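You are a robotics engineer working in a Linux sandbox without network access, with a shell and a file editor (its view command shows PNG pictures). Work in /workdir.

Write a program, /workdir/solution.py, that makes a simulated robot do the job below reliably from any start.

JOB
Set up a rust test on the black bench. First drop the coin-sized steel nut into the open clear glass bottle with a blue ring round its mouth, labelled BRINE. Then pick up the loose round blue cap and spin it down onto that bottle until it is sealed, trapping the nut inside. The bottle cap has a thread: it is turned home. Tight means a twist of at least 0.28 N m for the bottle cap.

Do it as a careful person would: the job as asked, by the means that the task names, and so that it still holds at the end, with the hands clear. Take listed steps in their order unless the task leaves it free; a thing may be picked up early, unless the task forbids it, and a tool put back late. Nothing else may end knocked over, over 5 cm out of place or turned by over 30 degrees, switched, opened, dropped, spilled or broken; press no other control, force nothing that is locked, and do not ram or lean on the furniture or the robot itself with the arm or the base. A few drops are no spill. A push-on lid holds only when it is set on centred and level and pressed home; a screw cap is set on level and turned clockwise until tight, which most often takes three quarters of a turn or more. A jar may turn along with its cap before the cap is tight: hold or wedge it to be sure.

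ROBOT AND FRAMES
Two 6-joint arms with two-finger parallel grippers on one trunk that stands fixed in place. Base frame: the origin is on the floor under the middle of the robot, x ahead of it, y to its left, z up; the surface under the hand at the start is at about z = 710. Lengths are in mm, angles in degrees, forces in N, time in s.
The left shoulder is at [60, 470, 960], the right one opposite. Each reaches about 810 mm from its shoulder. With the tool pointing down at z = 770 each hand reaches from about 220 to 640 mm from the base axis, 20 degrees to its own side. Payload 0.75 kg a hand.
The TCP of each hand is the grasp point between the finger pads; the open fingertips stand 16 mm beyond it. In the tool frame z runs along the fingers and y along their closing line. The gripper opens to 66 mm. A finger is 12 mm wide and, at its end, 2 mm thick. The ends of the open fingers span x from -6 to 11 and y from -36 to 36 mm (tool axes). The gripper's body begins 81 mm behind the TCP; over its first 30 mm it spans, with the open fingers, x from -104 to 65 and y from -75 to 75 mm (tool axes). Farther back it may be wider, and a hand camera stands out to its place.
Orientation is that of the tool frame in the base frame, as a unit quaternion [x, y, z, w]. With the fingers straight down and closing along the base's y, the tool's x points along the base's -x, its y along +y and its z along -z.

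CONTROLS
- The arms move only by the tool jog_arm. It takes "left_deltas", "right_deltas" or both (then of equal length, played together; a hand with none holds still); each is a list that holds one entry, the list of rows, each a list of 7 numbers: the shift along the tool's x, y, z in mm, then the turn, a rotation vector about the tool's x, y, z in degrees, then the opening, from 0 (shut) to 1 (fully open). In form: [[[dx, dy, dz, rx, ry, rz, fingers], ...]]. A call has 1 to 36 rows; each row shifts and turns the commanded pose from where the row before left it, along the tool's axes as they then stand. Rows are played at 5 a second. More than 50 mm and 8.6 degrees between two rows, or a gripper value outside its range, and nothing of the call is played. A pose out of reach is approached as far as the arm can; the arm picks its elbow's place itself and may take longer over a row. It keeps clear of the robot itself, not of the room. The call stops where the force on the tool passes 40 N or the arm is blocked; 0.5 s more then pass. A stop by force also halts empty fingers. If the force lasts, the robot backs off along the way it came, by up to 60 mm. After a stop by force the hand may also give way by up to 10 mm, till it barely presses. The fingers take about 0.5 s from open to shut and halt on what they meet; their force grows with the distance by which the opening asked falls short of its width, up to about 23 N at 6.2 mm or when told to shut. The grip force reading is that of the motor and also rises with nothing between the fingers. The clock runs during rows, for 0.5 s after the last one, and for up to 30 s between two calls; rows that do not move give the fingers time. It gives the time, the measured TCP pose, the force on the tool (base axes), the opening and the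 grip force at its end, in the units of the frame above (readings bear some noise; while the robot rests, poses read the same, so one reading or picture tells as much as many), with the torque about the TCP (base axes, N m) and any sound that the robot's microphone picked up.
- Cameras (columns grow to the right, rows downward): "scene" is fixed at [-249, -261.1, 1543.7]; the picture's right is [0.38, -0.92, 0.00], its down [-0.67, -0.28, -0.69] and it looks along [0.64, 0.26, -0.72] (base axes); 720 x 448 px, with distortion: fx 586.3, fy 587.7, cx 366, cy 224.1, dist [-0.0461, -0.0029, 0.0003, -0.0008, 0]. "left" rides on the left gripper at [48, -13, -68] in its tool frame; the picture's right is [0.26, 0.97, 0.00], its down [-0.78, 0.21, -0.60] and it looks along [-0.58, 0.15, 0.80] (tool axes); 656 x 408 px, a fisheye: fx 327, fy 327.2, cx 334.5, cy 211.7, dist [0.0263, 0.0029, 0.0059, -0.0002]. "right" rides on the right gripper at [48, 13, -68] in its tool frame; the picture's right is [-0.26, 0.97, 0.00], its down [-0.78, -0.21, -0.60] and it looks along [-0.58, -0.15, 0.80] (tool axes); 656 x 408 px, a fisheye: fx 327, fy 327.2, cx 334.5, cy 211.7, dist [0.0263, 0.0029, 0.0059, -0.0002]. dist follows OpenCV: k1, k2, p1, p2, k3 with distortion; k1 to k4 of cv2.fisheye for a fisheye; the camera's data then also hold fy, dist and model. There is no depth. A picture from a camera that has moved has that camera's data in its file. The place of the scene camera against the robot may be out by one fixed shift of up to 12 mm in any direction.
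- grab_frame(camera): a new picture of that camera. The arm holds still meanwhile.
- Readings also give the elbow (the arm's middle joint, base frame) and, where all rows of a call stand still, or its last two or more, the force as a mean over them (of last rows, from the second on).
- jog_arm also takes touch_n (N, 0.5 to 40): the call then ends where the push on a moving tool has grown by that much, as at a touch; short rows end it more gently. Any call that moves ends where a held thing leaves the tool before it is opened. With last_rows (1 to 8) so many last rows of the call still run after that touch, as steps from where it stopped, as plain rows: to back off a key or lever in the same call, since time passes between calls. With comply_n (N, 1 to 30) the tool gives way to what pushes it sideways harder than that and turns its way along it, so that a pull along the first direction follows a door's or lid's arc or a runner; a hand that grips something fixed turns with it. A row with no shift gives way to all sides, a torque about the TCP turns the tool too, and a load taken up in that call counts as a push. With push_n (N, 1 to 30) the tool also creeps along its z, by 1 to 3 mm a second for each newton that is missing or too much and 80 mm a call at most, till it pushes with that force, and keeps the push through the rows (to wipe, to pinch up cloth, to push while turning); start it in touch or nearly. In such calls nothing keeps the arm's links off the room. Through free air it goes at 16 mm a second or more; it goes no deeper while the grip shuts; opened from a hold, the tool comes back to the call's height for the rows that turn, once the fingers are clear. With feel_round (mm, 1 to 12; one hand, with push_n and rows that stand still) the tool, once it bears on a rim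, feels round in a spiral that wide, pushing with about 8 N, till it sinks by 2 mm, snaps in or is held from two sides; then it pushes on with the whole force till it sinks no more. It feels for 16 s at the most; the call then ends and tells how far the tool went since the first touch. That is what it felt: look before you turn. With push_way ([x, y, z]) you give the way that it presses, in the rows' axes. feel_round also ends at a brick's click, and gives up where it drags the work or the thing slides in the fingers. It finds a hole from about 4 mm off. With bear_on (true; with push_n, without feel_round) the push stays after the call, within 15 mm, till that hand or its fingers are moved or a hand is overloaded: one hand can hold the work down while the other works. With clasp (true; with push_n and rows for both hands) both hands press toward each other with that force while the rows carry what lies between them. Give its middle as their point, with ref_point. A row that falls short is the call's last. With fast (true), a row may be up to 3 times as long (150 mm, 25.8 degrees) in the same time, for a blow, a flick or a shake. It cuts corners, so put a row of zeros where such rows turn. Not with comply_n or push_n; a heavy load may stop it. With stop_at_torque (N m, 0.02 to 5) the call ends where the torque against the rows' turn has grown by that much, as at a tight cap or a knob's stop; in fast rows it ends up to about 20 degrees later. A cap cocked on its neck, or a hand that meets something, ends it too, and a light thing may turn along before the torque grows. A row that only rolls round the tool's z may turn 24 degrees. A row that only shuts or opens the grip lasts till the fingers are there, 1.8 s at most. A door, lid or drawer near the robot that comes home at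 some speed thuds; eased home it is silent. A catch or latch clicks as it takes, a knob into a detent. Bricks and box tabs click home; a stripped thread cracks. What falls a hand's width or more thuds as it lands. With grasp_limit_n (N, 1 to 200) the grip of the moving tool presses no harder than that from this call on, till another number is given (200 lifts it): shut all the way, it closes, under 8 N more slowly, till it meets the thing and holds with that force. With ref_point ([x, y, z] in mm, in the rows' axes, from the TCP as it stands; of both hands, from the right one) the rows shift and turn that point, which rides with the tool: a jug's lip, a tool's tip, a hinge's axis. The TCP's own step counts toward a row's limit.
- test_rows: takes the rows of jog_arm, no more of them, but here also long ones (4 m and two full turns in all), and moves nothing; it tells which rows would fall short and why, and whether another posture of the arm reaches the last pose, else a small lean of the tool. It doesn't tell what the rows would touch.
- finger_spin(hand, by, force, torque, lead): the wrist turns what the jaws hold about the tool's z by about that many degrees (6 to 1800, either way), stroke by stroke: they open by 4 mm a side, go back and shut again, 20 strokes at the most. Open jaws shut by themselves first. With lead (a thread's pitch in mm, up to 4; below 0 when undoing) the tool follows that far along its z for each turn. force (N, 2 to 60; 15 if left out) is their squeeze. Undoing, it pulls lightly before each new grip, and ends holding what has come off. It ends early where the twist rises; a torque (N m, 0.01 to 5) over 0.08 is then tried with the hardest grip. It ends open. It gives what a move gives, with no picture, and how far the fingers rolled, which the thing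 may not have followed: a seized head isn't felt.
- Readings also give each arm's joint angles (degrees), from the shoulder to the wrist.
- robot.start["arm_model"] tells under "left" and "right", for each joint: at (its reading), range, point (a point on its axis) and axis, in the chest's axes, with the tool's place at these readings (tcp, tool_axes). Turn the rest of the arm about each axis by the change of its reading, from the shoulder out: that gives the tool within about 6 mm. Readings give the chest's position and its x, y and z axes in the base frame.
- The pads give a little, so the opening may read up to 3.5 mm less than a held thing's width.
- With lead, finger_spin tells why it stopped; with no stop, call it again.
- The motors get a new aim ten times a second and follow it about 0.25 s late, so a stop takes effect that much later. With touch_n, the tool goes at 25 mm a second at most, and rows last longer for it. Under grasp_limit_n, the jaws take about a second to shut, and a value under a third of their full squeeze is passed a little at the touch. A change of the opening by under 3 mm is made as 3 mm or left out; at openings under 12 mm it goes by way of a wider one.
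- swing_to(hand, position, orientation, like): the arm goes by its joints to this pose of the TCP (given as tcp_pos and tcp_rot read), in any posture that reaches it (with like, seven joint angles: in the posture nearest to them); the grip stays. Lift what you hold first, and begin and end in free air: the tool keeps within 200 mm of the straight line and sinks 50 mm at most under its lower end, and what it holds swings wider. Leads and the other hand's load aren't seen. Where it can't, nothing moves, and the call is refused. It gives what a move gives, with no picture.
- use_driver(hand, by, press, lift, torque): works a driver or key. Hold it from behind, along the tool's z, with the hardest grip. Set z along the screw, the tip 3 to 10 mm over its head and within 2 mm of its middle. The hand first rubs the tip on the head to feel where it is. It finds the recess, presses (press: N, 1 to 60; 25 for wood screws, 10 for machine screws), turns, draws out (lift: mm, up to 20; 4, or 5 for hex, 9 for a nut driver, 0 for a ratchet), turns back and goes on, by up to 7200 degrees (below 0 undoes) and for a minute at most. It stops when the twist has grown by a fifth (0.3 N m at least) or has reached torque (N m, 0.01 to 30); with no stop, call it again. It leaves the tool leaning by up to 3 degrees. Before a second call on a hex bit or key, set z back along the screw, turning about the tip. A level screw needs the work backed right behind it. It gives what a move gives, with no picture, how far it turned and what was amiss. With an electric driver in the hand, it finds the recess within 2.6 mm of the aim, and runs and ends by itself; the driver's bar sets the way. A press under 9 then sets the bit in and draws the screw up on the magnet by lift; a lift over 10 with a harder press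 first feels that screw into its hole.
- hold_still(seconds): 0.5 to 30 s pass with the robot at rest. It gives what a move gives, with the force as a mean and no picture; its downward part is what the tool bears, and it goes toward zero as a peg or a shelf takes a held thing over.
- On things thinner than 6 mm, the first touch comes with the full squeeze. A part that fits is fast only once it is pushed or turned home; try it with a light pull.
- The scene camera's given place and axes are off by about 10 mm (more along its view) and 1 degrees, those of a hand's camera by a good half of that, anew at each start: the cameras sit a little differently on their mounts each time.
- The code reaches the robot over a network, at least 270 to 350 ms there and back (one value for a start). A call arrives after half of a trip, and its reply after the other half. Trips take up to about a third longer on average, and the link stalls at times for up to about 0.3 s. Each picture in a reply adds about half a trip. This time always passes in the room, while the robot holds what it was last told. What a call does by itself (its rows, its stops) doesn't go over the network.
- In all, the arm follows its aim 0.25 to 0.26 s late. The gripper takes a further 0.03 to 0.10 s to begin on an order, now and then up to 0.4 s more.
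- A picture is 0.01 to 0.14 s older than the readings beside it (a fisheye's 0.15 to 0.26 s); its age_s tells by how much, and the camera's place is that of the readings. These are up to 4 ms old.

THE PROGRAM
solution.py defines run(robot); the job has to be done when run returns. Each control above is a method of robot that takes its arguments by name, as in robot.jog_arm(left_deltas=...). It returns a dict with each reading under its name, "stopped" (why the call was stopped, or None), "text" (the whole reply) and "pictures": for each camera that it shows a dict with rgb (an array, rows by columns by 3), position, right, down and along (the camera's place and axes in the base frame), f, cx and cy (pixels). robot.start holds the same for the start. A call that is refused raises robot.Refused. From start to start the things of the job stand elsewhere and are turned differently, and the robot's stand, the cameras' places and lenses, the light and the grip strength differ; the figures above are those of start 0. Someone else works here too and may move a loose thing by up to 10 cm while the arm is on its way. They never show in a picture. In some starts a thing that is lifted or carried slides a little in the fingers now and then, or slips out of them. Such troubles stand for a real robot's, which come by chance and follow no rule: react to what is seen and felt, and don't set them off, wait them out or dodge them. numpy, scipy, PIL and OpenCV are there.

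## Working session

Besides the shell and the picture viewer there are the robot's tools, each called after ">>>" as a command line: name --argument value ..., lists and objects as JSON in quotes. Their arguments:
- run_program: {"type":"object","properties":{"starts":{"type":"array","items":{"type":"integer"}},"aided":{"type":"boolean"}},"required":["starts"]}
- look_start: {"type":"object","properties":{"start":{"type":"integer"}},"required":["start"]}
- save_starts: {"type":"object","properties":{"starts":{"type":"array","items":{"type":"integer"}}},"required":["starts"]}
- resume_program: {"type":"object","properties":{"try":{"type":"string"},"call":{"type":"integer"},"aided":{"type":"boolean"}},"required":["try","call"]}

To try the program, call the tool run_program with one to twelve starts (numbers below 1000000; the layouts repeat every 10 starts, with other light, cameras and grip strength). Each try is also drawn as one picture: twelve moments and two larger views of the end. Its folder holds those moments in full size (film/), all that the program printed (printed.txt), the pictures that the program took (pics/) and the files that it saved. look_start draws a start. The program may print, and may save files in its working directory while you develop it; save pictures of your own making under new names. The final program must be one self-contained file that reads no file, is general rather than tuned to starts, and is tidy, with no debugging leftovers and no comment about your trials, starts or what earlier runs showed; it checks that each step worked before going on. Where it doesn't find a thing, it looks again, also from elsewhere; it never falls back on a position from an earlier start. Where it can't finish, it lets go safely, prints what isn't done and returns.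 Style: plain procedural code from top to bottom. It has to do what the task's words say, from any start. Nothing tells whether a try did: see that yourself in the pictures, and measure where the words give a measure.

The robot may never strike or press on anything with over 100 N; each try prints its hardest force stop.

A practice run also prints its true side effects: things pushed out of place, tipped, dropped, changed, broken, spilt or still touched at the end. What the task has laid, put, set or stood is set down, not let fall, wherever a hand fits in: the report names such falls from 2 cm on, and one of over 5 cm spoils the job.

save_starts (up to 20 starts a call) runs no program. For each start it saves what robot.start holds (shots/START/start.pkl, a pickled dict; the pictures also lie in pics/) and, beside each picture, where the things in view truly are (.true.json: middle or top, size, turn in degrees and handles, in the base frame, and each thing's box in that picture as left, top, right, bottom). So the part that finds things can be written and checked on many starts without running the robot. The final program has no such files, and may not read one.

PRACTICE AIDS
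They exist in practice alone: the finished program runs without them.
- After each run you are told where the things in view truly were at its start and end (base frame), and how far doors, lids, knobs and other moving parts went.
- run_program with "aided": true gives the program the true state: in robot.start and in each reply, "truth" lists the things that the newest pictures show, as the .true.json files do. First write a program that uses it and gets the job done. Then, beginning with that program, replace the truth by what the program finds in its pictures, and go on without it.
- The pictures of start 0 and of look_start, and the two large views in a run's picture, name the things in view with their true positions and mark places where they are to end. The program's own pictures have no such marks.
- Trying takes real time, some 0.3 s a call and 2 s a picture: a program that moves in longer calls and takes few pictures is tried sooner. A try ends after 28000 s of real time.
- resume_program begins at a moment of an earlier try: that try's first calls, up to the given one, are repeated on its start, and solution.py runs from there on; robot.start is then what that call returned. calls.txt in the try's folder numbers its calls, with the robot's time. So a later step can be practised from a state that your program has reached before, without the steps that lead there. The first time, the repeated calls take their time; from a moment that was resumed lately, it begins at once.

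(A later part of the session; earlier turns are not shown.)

```bash
cd /workdir; ls; ls dev runs; cat dev/p1_base.py
```

```text
dev
pics
runs
shots
solution.py
start0
dev:
__pycache__
clut.py
devtools.py
fitm.py
fitm2.py
head.py
lg.py
lib.py
mont.py
p1_base.py
p2_see.py
p3_act.py
p3_old.py
slam.py
t1.py
t10.py
t2.py
t3.py
t4.py
t5.py
t6.py
t7.py
t8.py
t9.py

runs:
002_start0
003_start0
004_start0
004_start2
005_start0
006_start1
007_start1
008_start1
009_start1
010_start1
011_start1
012_start1
013_start1
014_start1
015_start4
016_start4
"""Drop the steel nut into the BRINE bottle, then screw the blue cap down on it.

The arms' readings are some degrees off, so the program first measures each arm against the
bench with its hand camera. All places below are true places, in mm, in the frame so found.
"""
import cv2
import numpy as np
from scipy.optimize import least_squares
from scipy.spatial import cKDTree
from scipy.spatial.transform import Rotation

HANDS = ("left", "right")
BENCH = 710.0
UP = np.array([0.0, 0.0, 1.0])
TIP = 16.0                       # the fingertips stand this far beyond the TCP
FULL_WIDTH = 66.0
WRIST = 200.0                    # from the wrist's middle to the TCP
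EASY_STRETCH, LONGEST_STRETCH = 560.0, 592.0     # from the shoulder to the wrist
CLEAR_Z = 897.0                  # a TCP at this height passes over the glassware
NUT_WIDTH, NUT_HEIGHT = 16.0, 8.0
CAP_RADIUS, CAP_HEIGHT = 21.0, 16.0
RING_RADIUS, RING_Z = 21.0, BENCH + 124
BOTTLE_RADIUS, MOUTH_Z = 35.0, BENCH + 140
SEATED_Z = MOUTH_Z + 6.5         # the top of a cap that sits on the start of the thread
HOLD_Z = BENCH + 108             # here the bottle's shoulder fits between the fingers
STAND_X, STAND_Z = 180.0, 840.0  # the front edge of the plate that carries the arms
TIGHT, AIMED_TWIST = 0.28, 0.58  # N m; the reading includes the wrist's own friction

JOINTS = [0, 1, 3, 4, 5, 6]      # the joints that move, among the seven readings
PLAY = np.array([0.05, 0.5, 0.22, 0, 0, 0])          # half of each joint's friction band, degrees
RELUCTANCE = np.array([6, 3.5, 5, 0.3, 0.3, 0.1])    # the last millimetre is left to the wrist

# An arm's errors: joint offsets (6), base shift (3), base tilt (2), camera shift (3) and turn (3).
ERROR_SPREAD = np.array([1.5, 1.5, 1.5, 4, 4, 4, 8, 8, 6, 0.4, 0.4, 6, 6, 8, 0.7, 0.7, 0.7])
VIEW_SPREAD = np.array([0.4, 0.4, 0.4, 0.08, 0.08, 0.08])

MAP_STEP = 1.25
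MAP_X, MAP_Y = np.meshgrid(np.arange(130, 630, MAP_STEP), np.arange(-430, 430, MAP_STEP), indexing="ij")
MAP = np.dstack([MAP_X, MAP_Y, np.full_like(MAP_X, BENCH)]).astype(np.float32)


class Unfinished(Exception):
    """A step could not be done; the text says which."""


class Blocked(Unfinished):
    """An arm met something on its way and has backed off."""


# ---------------------------------------------------------------- geometry

def turn(degrees):
    return cv2.Rodrigues(np.radians(np.asarray(degrees, float)))[0]


def turn_of(rotation):
    return np.degrees(Rotation.from_matrix(rotation).as_rotvec())


def frame(place=(0, 0, 0), rotation=np.eye(3)):
    pose = np.eye(4)
    pose[:3, :3], pose[:3, 3] = rotation, place
    return pose


def shifted(pose, shift):
    return frame(pose[:3, 3] + shift, pose[:3, :3])


def carry(pose, points):
    return np.asarray(points) @ pose[:3, :3].T + pose[:3, 3]


def unit(vectors):
    return vectors / np.linalg.norm(vectors, axis=-1, keepdims=True)


def cross_matrices(vectors):
    return np.cross(np.eye(3), vectors[:, None, :])


def pointing_down(yaw, pitch=0.0, roll=0.0):
    """Fingers down, the camera looking toward the heading yaw; pitch swings the tips back from it."""
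    return turn([0, 0, yaw]) @ np.diag([-1.0, 1.0, -1.0]) @ turn([0, pitch, 0]) @ turn([roll, 0, 0])


# ---------------------------------------------------------------- the arms

def read_pose(reading, hand):
    return frame(reading[hand + "_tcp_pos"], Rotation.from_quat(reading[hand + "_tcp_rot"]).as_matrix())


def camera_pose(picture):
    axes = np.array([picture["right"], picture["down"], picture["along"]]).T
    return frame(picture["position"], Rotation.from_matrix(axes).as_matrix())


def describe_arm(start, hand):
    model = start["arm_model"][hand]
    chest = np.array(start["chest position"], float)
    points = np.array(model["point"])[JOINTS] + chest
    return {
        "hand": hand,
        "side": 1 if hand == "left" else -1,
        "at": np.array(model["at"])[JOINTS],
        "range": np.array(model["range"])[JOINTS],
        "points": points,
        "axes": unit(np.array(model["axis"])[JOINTS]),
        "tool": frame(model["tcp"] + chest, Rotation.from_matrix(np.array(model["tool_axes"]).T).as_matrix()),
        "mount": np.linalg.inv(read_pose(start, hand)) @ camera_pose(start["pictures"][hand]),
        "errors": np.zeros(len(ERROR_SPREAD)),
        "slack": np.zeros(6),
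        "grip": 1.0,
        "load": None,
        "q": np.array(model["at"])[JOINTS],
    }


def chain(arm, q):
    """The tool's pose, and each joint's axis and a point on it, at the joint angles q."""
    pose, axes, points = np.eye(4), [], []
    for axis, point, angle in zip(arm["axes"], arm["points"], q - arm["at"]):
        axes.append(pose[:3, :3] @ axis)
        points.append(carry(pose, point))
        rotation = turn(axis * angle)
        pose = pose @ frame(point - rotation @ point, rotation)
    return pose @ arm["tool"], np.array(axes), np.array(points)


def solve_joints(arm, pose, q):
    """The joint angles near q that put the tool at pose, or as near to it as they get."""
    q = q.copy()
    for _ in range(80):
        now, axes, points = chain(arm, q)
        miss = np.r_[pose[:3, 3] - now[:3, 3], WRIST * np.radians(turn_of(pose[:3, :3] @ now[:3, :3].T))]
        if np.linalg.norm(miss) < 0.005:
            break
        slope = np.c_[np.cross(axes, now[:3, 3] - points), WRIST * axes].T
        step = np.degrees(np.linalg.solve(slope.T @ slope + 9 * np.eye(6), slope.T @ miss))
        q += step * min(1.0, 12 / np.abs(step).max())
    return q


def base_error(arm):
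    rotation, shoulder = turn([*arm["errors"][9:11], 0]), arm["points"][1]
    return frame(shoulder - rotation @ shoulder + arm["errors"][6:9], rotation)


def true_tool(arm, q=None):
    return base_error(arm) @ chain(arm, (arm["q"] if q is None else q) + arm["errors"][:6])[0]


def true_mount(arm):
    return frame(arm["mount"][:3, 3] + arm["errors"][11:14], turn(arm["errors"][14:17]) @ arm["mount"][:3, :3])


def joints_for(arm, pose, near=None):
    """The joint readings at which the tool truly stands at pose."""
    offsets = arm["errors"][:6]
    q = solve_joints(arm, np.linalg.inv(base_error(arm)) @ pose, (arm["q"] if near is None else near) + offsets)
    return (q - offsets + 180) % 360 - 180


def stretch(arm, pose):
    """How far the wrist is from the shoulder with the tool at pose."""
    return np.linalg.norm(carry(pose, [0, 0, -WRIST]) - carry(base_error(arm), arm["points"][1]))


def call(job, control, **arguments):
    """Use a control of the robot and take up its readings."""
    reading = job["reading"] = getattr(job["robot"], control)(**arguments)
    for hand in HANDS:
        arm = job[hand]
        arm["q"] = solve_joints(arm, read_pose(reading, hand), np.array(reading[hand + "_joint angles"])[JOINTS])
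    return reading


def settle(job, arm):
    """Wait till the arm stands still."""
    for _ in range(10):
        before = true_tool(arm)
        call(job, "hold_still", seconds=0.6)
        if np.abs(carry(true_tool(arm), [0, 0, -100]) - carry(before, [0, 0, -100])).max() < 0.35:
            break


def rows_between(start, end, count, grip):
    """Rows that lead straight from one pose to another, easing in and out."""
    shift, spin = end[:3, 3] - start[:3, 3], turn_of(start[:3, :3].T @ end[:3, :3])
    rows, rotation = [], start[:3, :3]
    for share in np.diff((1 - np.cos(np.linspace(0, np.pi, count + 1))) / 2):
        rows.append([*(rotation.T @ shift * share).tolist(), *(spin * share).tolist(), grip])
        rotation = rotation @ turn(spin * share)
    return rows


def drive(job, arm, goal, count, **options):
    """One call toward the joint readings goal. The friction bands are taken up first, so all joints start together."""
    q = arm["q"]
    slack = np.where(np.abs(goal - q) > 0.06, np.sign(goal - q) * PLAY, arm["slack"])
    aim, taut = chain(arm, q + arm["slack"])[0], chain(arm, q + slack)[0]
    rows = rows_between(aim, taut, 1 + int(np.abs(slack - arm["slack"]).max() / 1.5), arm["grip"])
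    rows += rows_between(taut, chain(arm, goal + slack)[0], count, arm["grip"]) + [[0, 0, 0, 0, 0, 0, arm["grip"]]]
    stopped = call(job, "jog_arm", **{arm["hand"] + "_deltas": [rows]}, **options)["stopped"]
    moved, lag = arm["q"] - q, np.zeros(6) if stopped else goal + slack - arm["q"]
    arm["slack"] = np.where((np.abs(moved) > 0.5) & (not stopped), np.sign(moved) * PLAY, np.clip(lag, -PLAY, PLAY))
    arm["strain"] = lag - arm["slack"]
    return stopped


def step_to(job, arm, pose, speed, **options):
    """One call straight toward pose, at up to speed (mm/s); a long way is only begun."""
    now, roll = true_tool(arm), joints_for(arm, pose)[5] - arm["q"][5]
    if abs(roll) > 140:
        pose = pose @ frame(rotation=turn([0, 0, arm["side"] * (roll - np.sign(roll) * 120)]))
    shift, spin = pose[:3, 3] - now[:3, 3], turn_of(now[:3, :3].T @ pose[:3, :3])
    distance = np.linalg.norm(shift)
    count = max(7.9 * distance / speed, np.linalg.norm(spin) / 4.5, min(6, 1.5 * np.sqrt(distance)), 1)
    share = min(1.0, 34 / count)
    goal = joints_for(arm, frame(now[:3, 3] + share * shift, now[:3, :3] @ turn(share * spin)))
    return drive(job, arm, goal, min(34, int(np.ceil(count))), **options)


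def miss_of(arm, pose):
    """The shift (mm) and the turn (degrees) that still part the tool from pose."""
    now = true_tool(arm)
    return np.r_[pose[:3, 3] - now[:3, 3], turn_of(pose[:3, :3] @ now[:3, :3].T)]


def move(job, arm, pose, within=8.0, speed=90.0):
    """Take the tool straight to pose; a degree counts as two millimetres. An arm that is held up backs off."""
    weights, hitches, strain, free = np.array([1, 1, 1, 2, 2, 2]), 0, np.zeros(6), arm["q"]
    for _ in range(14):
        miss = np.linalg.norm(miss_of(arm, pose) * weights)
        if miss < within:
            return
        before = arm["q"]
        stopped = step_to(job, arm, pose, speed / (1 + hitches))
        short = np.linalg.norm(true_tool(arm, arm["q"] + arm["strain"])[:3, 3] - true_tool(arm)[:3, 3])
        strain = np.zeros(6) if stopped else strain + arm["strain"]
        if stopped or short > max(6.0, 0.7 * miss) or short > 20:
            hitches += 2 if short > 20 else 1
        else:
            hitches, strain, free = 0, np.zeros(6), before
        if hitches >= 3 - (short > 20):
            arm["slack"] = arm["slack"] + strain
            way = free - arm["q"]
            drive(job, arm, arm["q"] + way * min(1.0, 4 / (np.abs(way).max() + 1e-6)), 10)
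            raise Blocked("the %s arm was held up on its way" % arm["hand"])
    if np.linalg.norm(miss_of(arm, pose) * weights) > 2 * within + 4:
        raise Blocked("the %s arm did not get where it had to go" % arm["hand"])


def place(job, arm, pose, across=0.5, height=1.2, speed=40.0):
    """Take the tool to pose and trim till it is within the given bounds, if it can be."""
    move(job, arm, pose, 4.0, speed)
    weights = np.array([1, 1, 0.6, 1, 1, 0.3])
    for attempt in range(14):
        miss, ease = miss_of(arm, pose), 1 + attempt / 12
        if np.hypot(*miss[:2]) < across * ease and abs(miss[2]) < height * ease and np.hypot(*miss[3:5]) < 0.7 * ease:
            return
        tool, axes, points = chain(arm, arm["q"] + arm["errors"][:6])
        slope = weights[:, None] * np.c_[np.radians(np.cross(axes, tool[:3, 3] - points)), axes].T
        change = np.linalg.solve(slope.T @ slope + np.diag(RELUCTANCE ** 2), slope.T @ (weights * miss))
        drive(job, arm, arm["q"] + 0.85 * change, 1)


def swing(job, arm, goal):
    """Change the arm's posture: go by the joints to the joint readings goal."""
    pose = chain(arm, goal)[0]
    call(job, "swing_to", hand=arm["hand"], position=pose[:3, 3].tolist(), like=np.insert(goal, 2, 0).tolist(),
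         orientation=Rotation.from_matrix(pose[:3, :3]).as_quat().tolist())
    arm["slack"] = np.clip(goal - arm["q"], -PLAY, PLAY)


def set_grip(job, arm, width, **options):
    """Open or shut the fingers toward a width; gives the width they then have."""
    arm["grip"] = float(np.clip(width / FULL_WIDTH, 0, 1))
    rows = [[0, 0, 0, 0, 0, 0, arm["grip"]]] * 4
    return call(job, "jog_arm", **{arm["hand"] + "_deltas": [rows]}, **options)[arm["hand"] + "_gripper_width"]


# ---------------------------------------------------------------- the hand cameras

def to_pixels(picture, points):
    """Where points, given in the camera's axes, lie in the fisheye picture."""
    across = np.hypot(points[..., 0], points[..., 1]) + 1e-9
    angle = np.arctan2(across, points[..., 2])
    scale = angle * np.polyval([*picture["dist"][::-1], 1], angle ** 2) / across
    return np.stack([picture["cx"] + picture["f"] * scale * points[..., 0],
                     picture["cy"] + picture["fy"] * scale * points[..., 1]], -1)


def to_rays(picture, pixels):
    """The lines of sight of pixels, in the camera's axes."""
    x, y = (pixels[..., 0] - picture["cx"]) / picture["f"], (pixels[..., 1] - picture["cy"]) / picture["fy"]
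    angle = bent = np.hypot(x, y) + 1e-9
    for _ in range(8):
        angle = bent / np.polyval([*picture["dist"][::-1], 1], angle ** 2)
    return np.stack([np.sin(angle) * x / bent, np.sin(angle) * y / bent, np.cos(angle)], -1)


def view_pose(job, view):
    """Where the camera truly was for a view."""
    arm = job[view["hand"]]
    pose = true_tool(arm, view["q"]) @ true_mount(arm)
    return frame(pose[:3, 3] + view["nudge"][:3], turn(view["nudge"][3:]) @ pose[:3, :3])


def on_level(pose, rays, z):
    """Where lines of sight from a camera at pose meet the level z."""
    ways = rays @ pose[:3, :3].T
    return pose[:3, 3] + ways * ((z - pose[2, 3]) / np.minimum(ways[..., 2], -1e-3))[..., None]


def unhidden(job, view, margin):
    """A mask of the picture's pixels that the hand's own fingers do not cover."""
    mask = np.ones(view["rgb"].shape[:2], np.uint8)
    to_camera = np.linalg.inv(true_mount(job[view["hand"]]))
    sections = [(TIP, -6, 6, 2.5), (-35, -17, 17, 20), (-55, -22, 22, 36), (-85, -26, 26, 42)]
    for side in (1, -1):
        corners = [[[x, side * (view["width"] / 2 + y), z] for x in (back, front) for y in (0, thick)]
                   for z, back, front, thick in sections]
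        for near, far in zip(corners, corners[1:]):
            pixels = to_pixels(view, carry(to_camera, near + far))
            cv2.fillConvexPoly(mask, cv2.convexHull(pixels.round().astype(np.int32)), 0)
    return cv2.erode(mask, np.ones((2 * margin + 1, 2 * margin + 1), np.uint8))


def take_view(job, arm):
    settle(job, arm)
    picture = job["robot"].grab_frame(camera=arm["hand"])["pictures"][arm["hand"]]
    return dict(picture, hand=arm["hand"], q=arm["q"], nudge=np.zeros(6),
                width=job["reading"][arm["hand"] + "_gripper_width"])


# ---------------------------------------------------------------- measuring the arms against the bench

def map_bench(job, view):
    """Lay the view flat on the bench and bring out the mottling of the bare bench top."""
    pose = view["mapped_from"] = view_pose(job, view)
    height = pose[2, 3] - BENCH
    light = np.log(view["rgb"].astype(np.float32).mean(2) + 8)
    smooth, free = cv2.GaussianBlur(light, (0, 0), 1.5), unhidden(job, view, 12)
    pixels = to_pixels(view, (MAP - pose[:3, 3]) @ pose[:3, :3]).astype(np.float32)
    near = np.linalg.norm(MAP[..., :2] - pose[:2, 3], axis=-1) < 1.5 * height
    near &= cv2.remap(free, pixels, None, cv2.INTER_NEAREST) > 0
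    level = np.percentile(cv2.remap(smooth, pixels, None, cv2.INTER_NEAREST)[near], 35) if near.any() else 0
    bare = cv2.erode((np.abs(smooth - level) < 0.58).astype(np.uint8), np.ones((7, 7), np.uint8))
    mask = (near & (cv2.remap(bare, pixels, None, cv2.INTER_NEAREST) > 0)).astype(np.float32)
    blurred = cv2.GaussianBlur(light, (0, 0), float(np.clip(0.5 * MAP_STEP * view["f"] / height, 0.3, 2)))
    flat = cv2.remap(blurred, pixels, None, cv2.INTER_LINEAR) * mask
    fine, coarse = (cv2.GaussianBlur(flat, (0, 0), s) / (cv2.GaussianBlur(mask, (0, 0), s) + 1e-4) for s in (1.2, 6))
    view["map"] = np.clip(128 + 700 * (fine - coarse) * mask, 0, 255).astype(np.uint8)
    view["bare"] = mask.astype(np.uint8)


def map_rays(view, spots):
    pose = view["mapped_from"]
    places = MAP[0, 0] + np.c_[spots[:, 1], spots[:, 0], np.zeros(len(spots))] * MAP_STEP
    return unit((places - pose[:3, 3]) @ pose[:3, :3])


def match_roughly(first, second):
    """Spots of the bench that two maps share, however far the maps are out of register."""
    for view in (first, second):
        if "features" not in view:
            inner = cv2.erode(view["bare"], np.ones((7, 7), np.uint8))
            spots, codes = cv2.SIFT_create(1500, contrastThreshold=0.02).detectAndCompute(view["map"], inner)
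            view["features"] = np.array([spot.pt for spot in spots], np.float32), codes
    (spots_a, codes_a), (spots_b, codes_b) = first["features"], second["features"]
    if min(len(spots_a), len(spots_b)) < 20:
        return None
    pairs = [a for a, b in cv2.BFMatcher().knnMatch(codes_a, codes_b, k=2) if a.distance < 0.85 * b.distance]
    a, b = spots_a[[pair.queryIdx for pair in pairs]], spots_b[[pair.trainIdx for pair in pairs]]
    close = np.linalg.norm(a - b, axis=1) * MAP_STEP < 100
    if close.sum() < 12:
        return None
    fitting = cv2.findHomography(a[close], b[close], cv2.RANSAC, 2.0)[1].ravel() > 0
    return (a[close][fitting], b[close][fitting]) if fitting.sum() >= 12 else None


def match_closely(first, second):
    """Spots of the bench that two maps share, to a fraction of a millimetre."""
    shared = cv2.blur((first["bare"] & second["bare"]).astype(np.float32), (25, 25))
    a = np.argwhere(shared[::14, ::14] > 0.9)[:, ::-1].astype(np.float32) * 14
    if len(a) < 10:
        return None
    b, tracked, _ = cv2.calcOpticalFlowPyrLK(first["map"], second["map"], a, None, winSize=(25, 25), maxLevel=1)
    alike = np.array([
        found and cv2.matchTemplate(cv2.getRectSubPix(first["map"], (25, 25), here),
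                                    cv2.getRectSubPix(second["map"], (25, 25), there),
                                    cv2.TM_CCOEFF_NORMED)[0, 0] > 0.62
        for here, there, found in zip(a.tolist(), b.tolist(), tracked.ravel() > 0)], bool)
    return (a[alike], b[alike]) if alike.sum() >= 10 else None


def link_views(job, index, matcher, count):
    """Match a view with the earlier ones that overlap it most."""
    views = job["views"]
    overlaps = [np.count_nonzero(views[index]["bare"] & other["bare"]) for other in views[:index]]
    for other in np.argsort(overlaps)[::-1][:count]:
        spots = matcher(views[index], views[other])
        if spots is not None:
            job["links"].append((index, other, map_rays(views[index], spots[0]), map_rays(views[other], spots[1])))


def camera_slopes(job, view, pose):
    """How a view's camera shifts (mm) and turns (radians) with each of its arm's errors."""
    arm = job[view["hand"]]
    base = base_error(arm)
    tool, axes, points = chain(arm, view["q"] + arm["errors"][:6])
    tool_axes, place = (base @ tool)[:3, :3].T, pose[:3, 3]
    axes = np.r_[axes @ base[:3, :3].T, np.eye(3)[:2], tool_axes]
    pivots = np.r_[carry(base, points[[0, 1, 2, 3, 4, 5, 1, 1]]), [place] * 3]
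    turns = np.radians(np.c_[np.cross(axes, place - pivots), axes])
    return np.r_[turns[:6], np.eye(6)[:3], turns[6:8], np.c_[tool_axes, np.zeros((3, 3))], turns[8:]].T


def fit_arms(job, rounds, slackness=1.0):
    """Fit both arms' errors so that all views agree on one level bench top."""
    views, size, noise = job["views"], len(ERROR_SPREAD), 0.003
    own = np.diag([1, 1, 1, *np.radians([1, 1, 1])])
    for round_ in range(rounds):
        poses = [view_pose(job, view) for view in views]
        slopes = np.zeros((len(views), 6, 2 * size + 6 * len(views)))
        for i, view in enumerate(views):
            first = size * HANDS.index(view["hand"])
            slopes[i, :, first:first + size] = camera_slopes(job, view, poses[i])
            slopes[i, :, 2 * size + 6 * i:2 * size + 6 * i + 6] = own
        values = np.concatenate([job[hand]["errors"] for hand in HANDS] + [view["nudge"] for view in views])
        trust = np.concatenate([ERROR_SPREAD ** -2.0] * 2 + [
            VIEW_SPREAD ** -2.0 / (1 + np.sum((view["nudge"] / VIEW_SPREAD) ** 2) / 30) for view in views])
        normal, pull = np.diag(trust), trust * values
        cutoff = noise * max(1.0, slackness * 0.5 ** round_)
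        for i, j, rays_i, rays_j in job["links"]:
            spots = on_level(poses[i], rays_i, BENCH)
            ways, sights = spots - poses[i][:3, 3], spots - poses[j][:3, 3]
            lengths = np.linalg.norm(sights, axis=1)[:, None]
            sights, seen = sights / lengths, rays_j @ poses[j][:3, :3].T
            across = (np.eye(3) - sights[:, :, None] * sights[:, None, :]) / lengths[:, None]
            along = across @ (np.eye(3) - (ways / ways[:, 2:])[:, :, None] * UP)
            slope = np.concatenate([along, -along @ cross_matrices(ways), -across, cross_matrices(seen)], 2)
            weights = noise ** -2 / (1 + np.sum((sights - seen) ** 2, 1) / cutoff ** 2)
            weighted = (slope * weights[:, None, None]).reshape(-1, 12).T
            both = np.r_[slopes[i], slopes[j]]
            normal += both.T @ (weighted @ slope.reshape(-1, 12)) @ both
            pull += both.T @ (weighted @ (sights - seen).ravel())
        values -= np.linalg.solve(normal, pull)
        for hand, errors in zip(HANDS, values[:2 * size].reshape(2, size)):
            job[hand]["errors"] = errors
        for view, nudge in zip(views, values[2 * size:].reshape(-1, 6)):
            view["nudge"] = nudge


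def parking(arm):
    return frame([300, 300 * arm["side"], 1010], pointing_down(0))


def outlooks(arm):
    """Poses high over the bench from which the hand's camera sees all of it, in many postures."""
    side = arm["side"]
    return [frame([x, side * y, z], pointing_down(side * yaw, pitch, side * roll)) for x, y, z, yaw, pitch, roll in (
        (310, 260, 970, 0, 18, 0), (400, 250, 955, -90, 10, 0), (300, 130, 950, 0, 20, 0), (310, 110, 950, 60, 0, 0),
        (290, 50, 945, 0, 5, 0), (330, 90, 950, -45, -20, 0), (330, 130, 955, -70, 0, -20),
        (340, 130, 950, -90, 22, 0), (380, 40, 950, -90, -25, 0), (330, 110, 955, -100, 0, 20),
        (400, 100, 945, -150, 0, 0), (310, 60, 945, -90, 0, 0))]


def measure_arms(job):
    """Picture the bench from many postures of each arm and fit the arms' errors."""
    for hand in HANDS:
        move(job, job[hand], parking(job[hand]), within=25)
    for hand in HANDS:
        arm = job[hand]
        for pose in outlooks(arm):
            move(job, arm, pose, within=25)
            job["views"].append(take_view(job, arm))
        move(job, arm, parking(arm), within=25)
    for matcher, slackness in ((match_roughly, 30), (match_closely, 4), (match_closely, 1)):
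        job["links"] = []
        for index, view in enumerate(job["views"]):
            map_bench(job, view)
            link_views(job, index, matcher, 8)
        fit_arms(job, 10, slackness)


def look(job, arm):
    """Take a view, and refine the arm's measure with the bench that it shows."""
    view = take_view(job, arm)
    map_bench(job, view)
    job["views"].append(view)
    link_views(job, len(job["views"]) - 1, match_closely, 6)
    fit_arms(job, 5, 4)
    return view
```

```bash
cd /workdir; cat dev/p2_see.py
```

```text
# ---------------------------------------------------------------- finding the things

def blue_mask(view):
    """The strongly blue pixels, with the camera's colour cast taken out."""
    if "blue" not in view:
        rgb = cv2.GaussianBlur(view["rgb"].astype(np.float32), (0, 0), 0.7)
        grey = np.median(rgb[::4, ::4].reshape(-1, 3), axis=0) + 2
        red, _, blue = np.moveaxis(rgb * grey.mean() / grey, 2, 0)
        view["blue"] = ((blue - red) / (blue + red + 30) > 0.2).astype(np.uint8)
    return view["blue"]


def blue_outlines(job, view):
    """The lines of sight along the free edge of each blue patch, and how much of the patch is hollow."""
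    mask = blue_mask(view)
    free = unhidden(job, view, 3)
    free[:2], free[-2:], free[:, :2], free[:, -2:] = 0, 0, 0, 0
    for contour in cv2.findContours(mask, cv2.RETR_EXTERNAL, cv2.CHAIN_APPROX_NONE)[0]:
        edge = contour[:, 0]
        edge = edge[free[edge[:, 1], edge[:, 0]] > 0]
        if len(edge) >= 50:
            hull = cv2.fillConvexPoly(np.zeros_like(mask), cv2.convexHull(contour), 1)
            yield to_rays(view, edge.astype(float)), 1 - mask[hull > 0].mean()


def passing(camera, rays, shape):
    """Where lines of sight pass closest to the axis of a short cylinder, in the cylinder's own axes.

    A shape is the middle of its top (x, y, z), its tilt (about x and y), its radius and its height.
    """
    local = np.linalg.inv(frame(shape[:3], turn([*shape[3:5], 0]))) @ camera
    top, foot = (on_level(local, rays, z)[:, :2] for z in (0, -shape[6]))
    span = foot - top
    share = np.clip(-np.sum(top * span, 1) / (np.sum(span ** 2, 1) + 1e-9), 0, 1)
    return top + share[:, None] * span


def fit_round(camera, rays, guess, spread):
    """Fit a short cylinder to an outline. Gives its shape and the share of its round that the outline bears out."""
    guess, spread = np.array(guess, float), np.array(spread, float)
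    pixel = np.linalg.norm(camera[:3, 3] - guess[:3]) / 327

    def gaps(shape):
        return (np.linalg.norm(passing(camera, rays, shape), axis=1) - shape[5]) / pixel - 0.5

    def misfit(shape, scale):
        gap = gaps(shape)
        return np.r_[np.sign(gap) * scale / 2 * np.sqrt(np.log1p((gap / scale) ** 2)), (shape - guess) / spread]

    shape = guess
    for scale in (8, 1.5):
        shape = least_squares(misfit, shape, args=(scale,), x_scale=np.minimum(spread, 3), max_nfev=25).x
    fitting = np.abs(gaps(shape)) < 1.3 + 0.4 / pixel
    spots = passing(camera, rays[fitting], shape)
    sectors = np.unique(np.floor(np.arctan2(spots[:, 1], spots[:, 0]) * 12 / np.pi))
    return shape, len(sectors) / 24 * min(1.0, fitting.mean() / 0.7)


def find_round(job, view, z, radius, height, hollow):
    """The level blue discs (or rings) of this size whose top is at z: shapes and scores."""
    camera, found = view_pose(job, view), []
    for rays, emptiness in blue_outlines(job, view):
        spots = on_level(camera, rays, z - height / 2)[:, :2]
        middle, span = (spots.min(0) + spots.max(0)) / 2, np.ptp(spots, axis=0).max()
        if (emptiness > 0.35) != hollow or not 1.2 * radius < span < 4.5 * radius:
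            continue
        shape, score = fit_round(camera, rays, [*middle, z, 0, 0, radius, height],
                                 [50, 50, 0.03, 0.02, 0.02, 0.2, height / 10])
        if score > 0.6 and abs(shape[5] - radius) < 1.5:
            found.append((shape, score))
    return found


def find_caps(job, view):
    return find_round(job, view, BENCH + CAP_HEIGHT, CAP_RADIUS, CAP_HEIGHT - 2, False)


def find_rings(job, view):
    return find_round(job, view, RING_Z + 0.75, RING_RADIUS, 1.5, True)


def find_seated_caps(job, view):
    return find_round(job, view, SEATED_Z, CAP_RADIUS, SEATED_Z - RING_Z - 2, False)


def fit_held_cap(job, view, grasp, guess, spread):
    """The shape of the cap between the fingers, as it would lie with the tool at the pose grasp, or None."""
    camera = grasp @ true_mount(job[view["hand"]])
    outlines = [rays for rays, _ in blue_outlines(job, view)]
    if not outlines:
        return None
    rays = np.concatenate(outlines)
    rays = rays[np.linalg.norm(passing(camera, rays, np.array(guess)), axis=1) < CAP_RADIUS + 8]
    if len(rays) < 100:
        return None
    shape, score = fit_round(camera, rays, guess, spread)
    return shape if score > 0.35 else None


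def find_ring_behind(job, view, grasp, cap):
    """The ring near its last place, of which the held cap hides a part, or None."""
    camera, last = view_pose(job, view), job["bottle"]
    rays = np.concatenate([rays for rays, _ in blue_outlines(job, view)])
    rays = rays[np.linalg.norm(passing(grasp @ true_mount(job[view["hand"]]), rays, cap), axis=1) > cap[5] + 1]
    rays = rays[np.linalg.norm(on_level(camera, rays, RING_Z)[:, :2] - last[:2], axis=1) < RING_RADIUS + 8]
    if len(rays) < 50:
        return None
    shape, score = fit_round(camera, rays, last, [10, 10, 0.03, 0.02, 0.02, 0.03, 0.03])
    return shape if score > 0.24 else None


def flatten(view, camera, image, middle, z, reach, step):
    """The picture laid flat on the level z, in a square round middle."""
    offsets = np.arange(-reach, reach + step / 2, step)
    x, y = np.meshgrid(middle[0] + offsets, middle[1] + offsets, indexing="ij")
    pixels = to_pixels(view, (np.dstack([x, y, np.full_like(x, z)]) - camera[:3, 3]) @ camera[:3, :3])
    return cv2.remap(image, pixels.astype(np.float32), None, cv2.INTER_LINEAR), offsets


def find_nuts(job, view):
    """The small bright six-sided things with a dark hole that lie alone on the bench: (x, y, z, heading) and scores."""
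    camera, top, found = view_pose(job, view), BENCH + NUT_HEIGHT, []
    grey = view["rgb"].min(2).astype(np.float32)
    smooth = cv2.GaussianBlur(grey, (0, 0), 0.8)
    ground = cv2.medianBlur(smooth.astype(np.uint8), 101).astype(np.float32)
    ground = np.minimum(ground, np.percentile(smooth, 60))
    count, _, boxes, middles = cv2.connectedComponentsWithStats((smooth > 1.6 * ground + 25).astype(np.uint8))
    for box, middle in zip(boxes[1:], middles[1:]):
        spot = on_level(camera, to_rays(view, middle), top)
        size = max(box[2:4]) * np.linalg.norm(spot - camera[:3, 3]) / view["f"]
        if box[4] < 25 or not 10 < size < 34 or np.linalg.norm(spot[:2] - camera[:2, 3]) > 1.7 * (camera[2, 3] - top):
            continue
        flat, offsets = flatten(view, camera, grey, spot, top, 22, 0.4)
        x, y = np.meshgrid(offsets, offsets, indexing="ij")
        away = np.hypot(x, y)
        dark, bright = np.median(flat[(away > 14) & (away < 20)]), np.percentile(flat[away < 9], 75)
        lit = ((flat > (dark + bright) / 2) & (away < 15)).astype(np.uint8)
        if bright < 1.6 * dark + 25 or lit.sum() < 100:
            continue
        body = cv2.fillConvexPoly(np.zeros_like(lit), cv2.convexHull(cv2.findNonZero(lit)), 1) > 0
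        centre = np.array([x[body].mean(), y[body].mean()])
        around = (x - centre[0]) + 1j * (y - centre[1])
        model = (np.abs(around) < 8.5) & (np.abs(around) > 4.3)
        score = np.corrcoef(flat[away < 18], model[away < 18])[0, 1]
        hole = flat[np.abs(around) < 3].mean()
        if score > 0.68 and 150 < body.sum() * 0.16 < 340 and hole < dark + 0.6 * (bright - dark):
            corners = np.degrees(np.angle(np.sum(around[body] ** 6))) / 6
            found.append((np.r_[spot[:2] + centre, top, corners], score))
    return found


def sunken_nut(job, view):
    """Whether the view shows the nut lying on the bottle's bottom."""
    flat, offsets = flatten(view, view_pose(job, view), view["rgb"].min(2).astype(np.float32), job["bottle"],
                            BENCH + 4 + NUT_HEIGHT, 40, 0.4)
    away = np.hypot(*np.meshgrid(*[np.arange(-12, 12.1, 0.4)] * 2))
    scores = cv2.matchTemplate(flat, ((away < 8.7) & (away > 4.3)).astype(np.float32), cv2.TM_CCOEFF_NORMED)
    say('  sunken',scores.max())
    return scores.max() > 0.7


def map_clutter(job):
    """Mark where other things than those of the job are. What most views agree on lies or stands there."""
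    layers, coarse = [], MAP[::4, ::4]
    bottle = np.array([*job["bottle"][:2], RING_Z, 0, 0, BOTTLE_RADIUS, RING_Z - BENCH])
    for view in job["views"]:
        pose = view_pose(job, view)
        pixels = to_pixels(view, (coarse - pose[:3, 3]) @ pose[:3, :3]).astype(np.float32)
        light = cv2.GaussianBlur(np.log(view["rgb"].astype(np.float32).mean(2) + 8), (0, 0), 1.5)
        flat, bare = cv2.remap(light, pixels, None, cv2.INTER_LINEAR), view["bare"][::4, ::4] > 0
        hidden = cv2.remap(unhidden(job, view, 12), pixels, None, cv2.INTER_NEAREST) == 0
        hidden |= np.linalg.norm(coarse[..., :2] - pose[:2, 3], axis=-1) > 1.5 * (pose[2, 3] - BENCH)
        rays = ((coarse - pose[:3, 3]) @ pose[:3, :3]).reshape(-1, 3)
        behind = np.linalg.norm(passing(pose, rays, bottle), axis=1) < BOTTLE_RADIUS + 3
        hidden |= behind.reshape(hidden.shape)
        if bare.any():
            layers.append(np.ma.array(flat - np.median(flat[bare]), mask=hidden))
    taken = (np.ma.median(np.ma.array(layers), axis=0).filled(1.0) > 0.36).astype(np.uint8)
    for name, reach in (("bottle", 60), ("nut", 20), ("cap", 35)):
        taken[np.linalg.norm(coarse[..., :2] - job[name][:2], axis=-1) < reach] = 0
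    taken[coarse[..., 0] < STAND_X + 20] = 0
    _, patches, boxes, _ = cv2.connectedComponentsWithStats(cv2.morphologyEx(taken, cv2.MORPH_OPEN, np.ones((2, 2))))
    job["clutter"] = cKDTree(coarse[(patches > 0) & (boxes[patches, 4] >= 30)][:, :2])


def agreed(job, views, finder, least):
    """The place within reach that most views show for a thing, if at least so many do."""
    found = [shape for view in views for shape, _ in finder(job, view)
             if 170 < shape[0] < 620 and abs(shape[1]) < 450]
    if not found:
        return None
    found = np.array(found)
    together = np.linalg.norm(found[:, None, :2] - found[None, :, :2], axis=2) < 7
    best = together[np.argmax(together.sum(1))]
    if best.sum() < least:
        return None
    return np.r_[np.median(found[best, :2], axis=0), found[best][-1, 2:]]


def nearest(found, place, reach):
    """Of the things found in a view, the one nearest to place, if it lies within reach of it."""
    near = [shape for shape, _ in found if np.linalg.norm(shape[:2] - place[:2]) < reach]
    return min(near, key=lambda shape: np.linalg.norm(shape[:2] - place[:2])) if near else None
```

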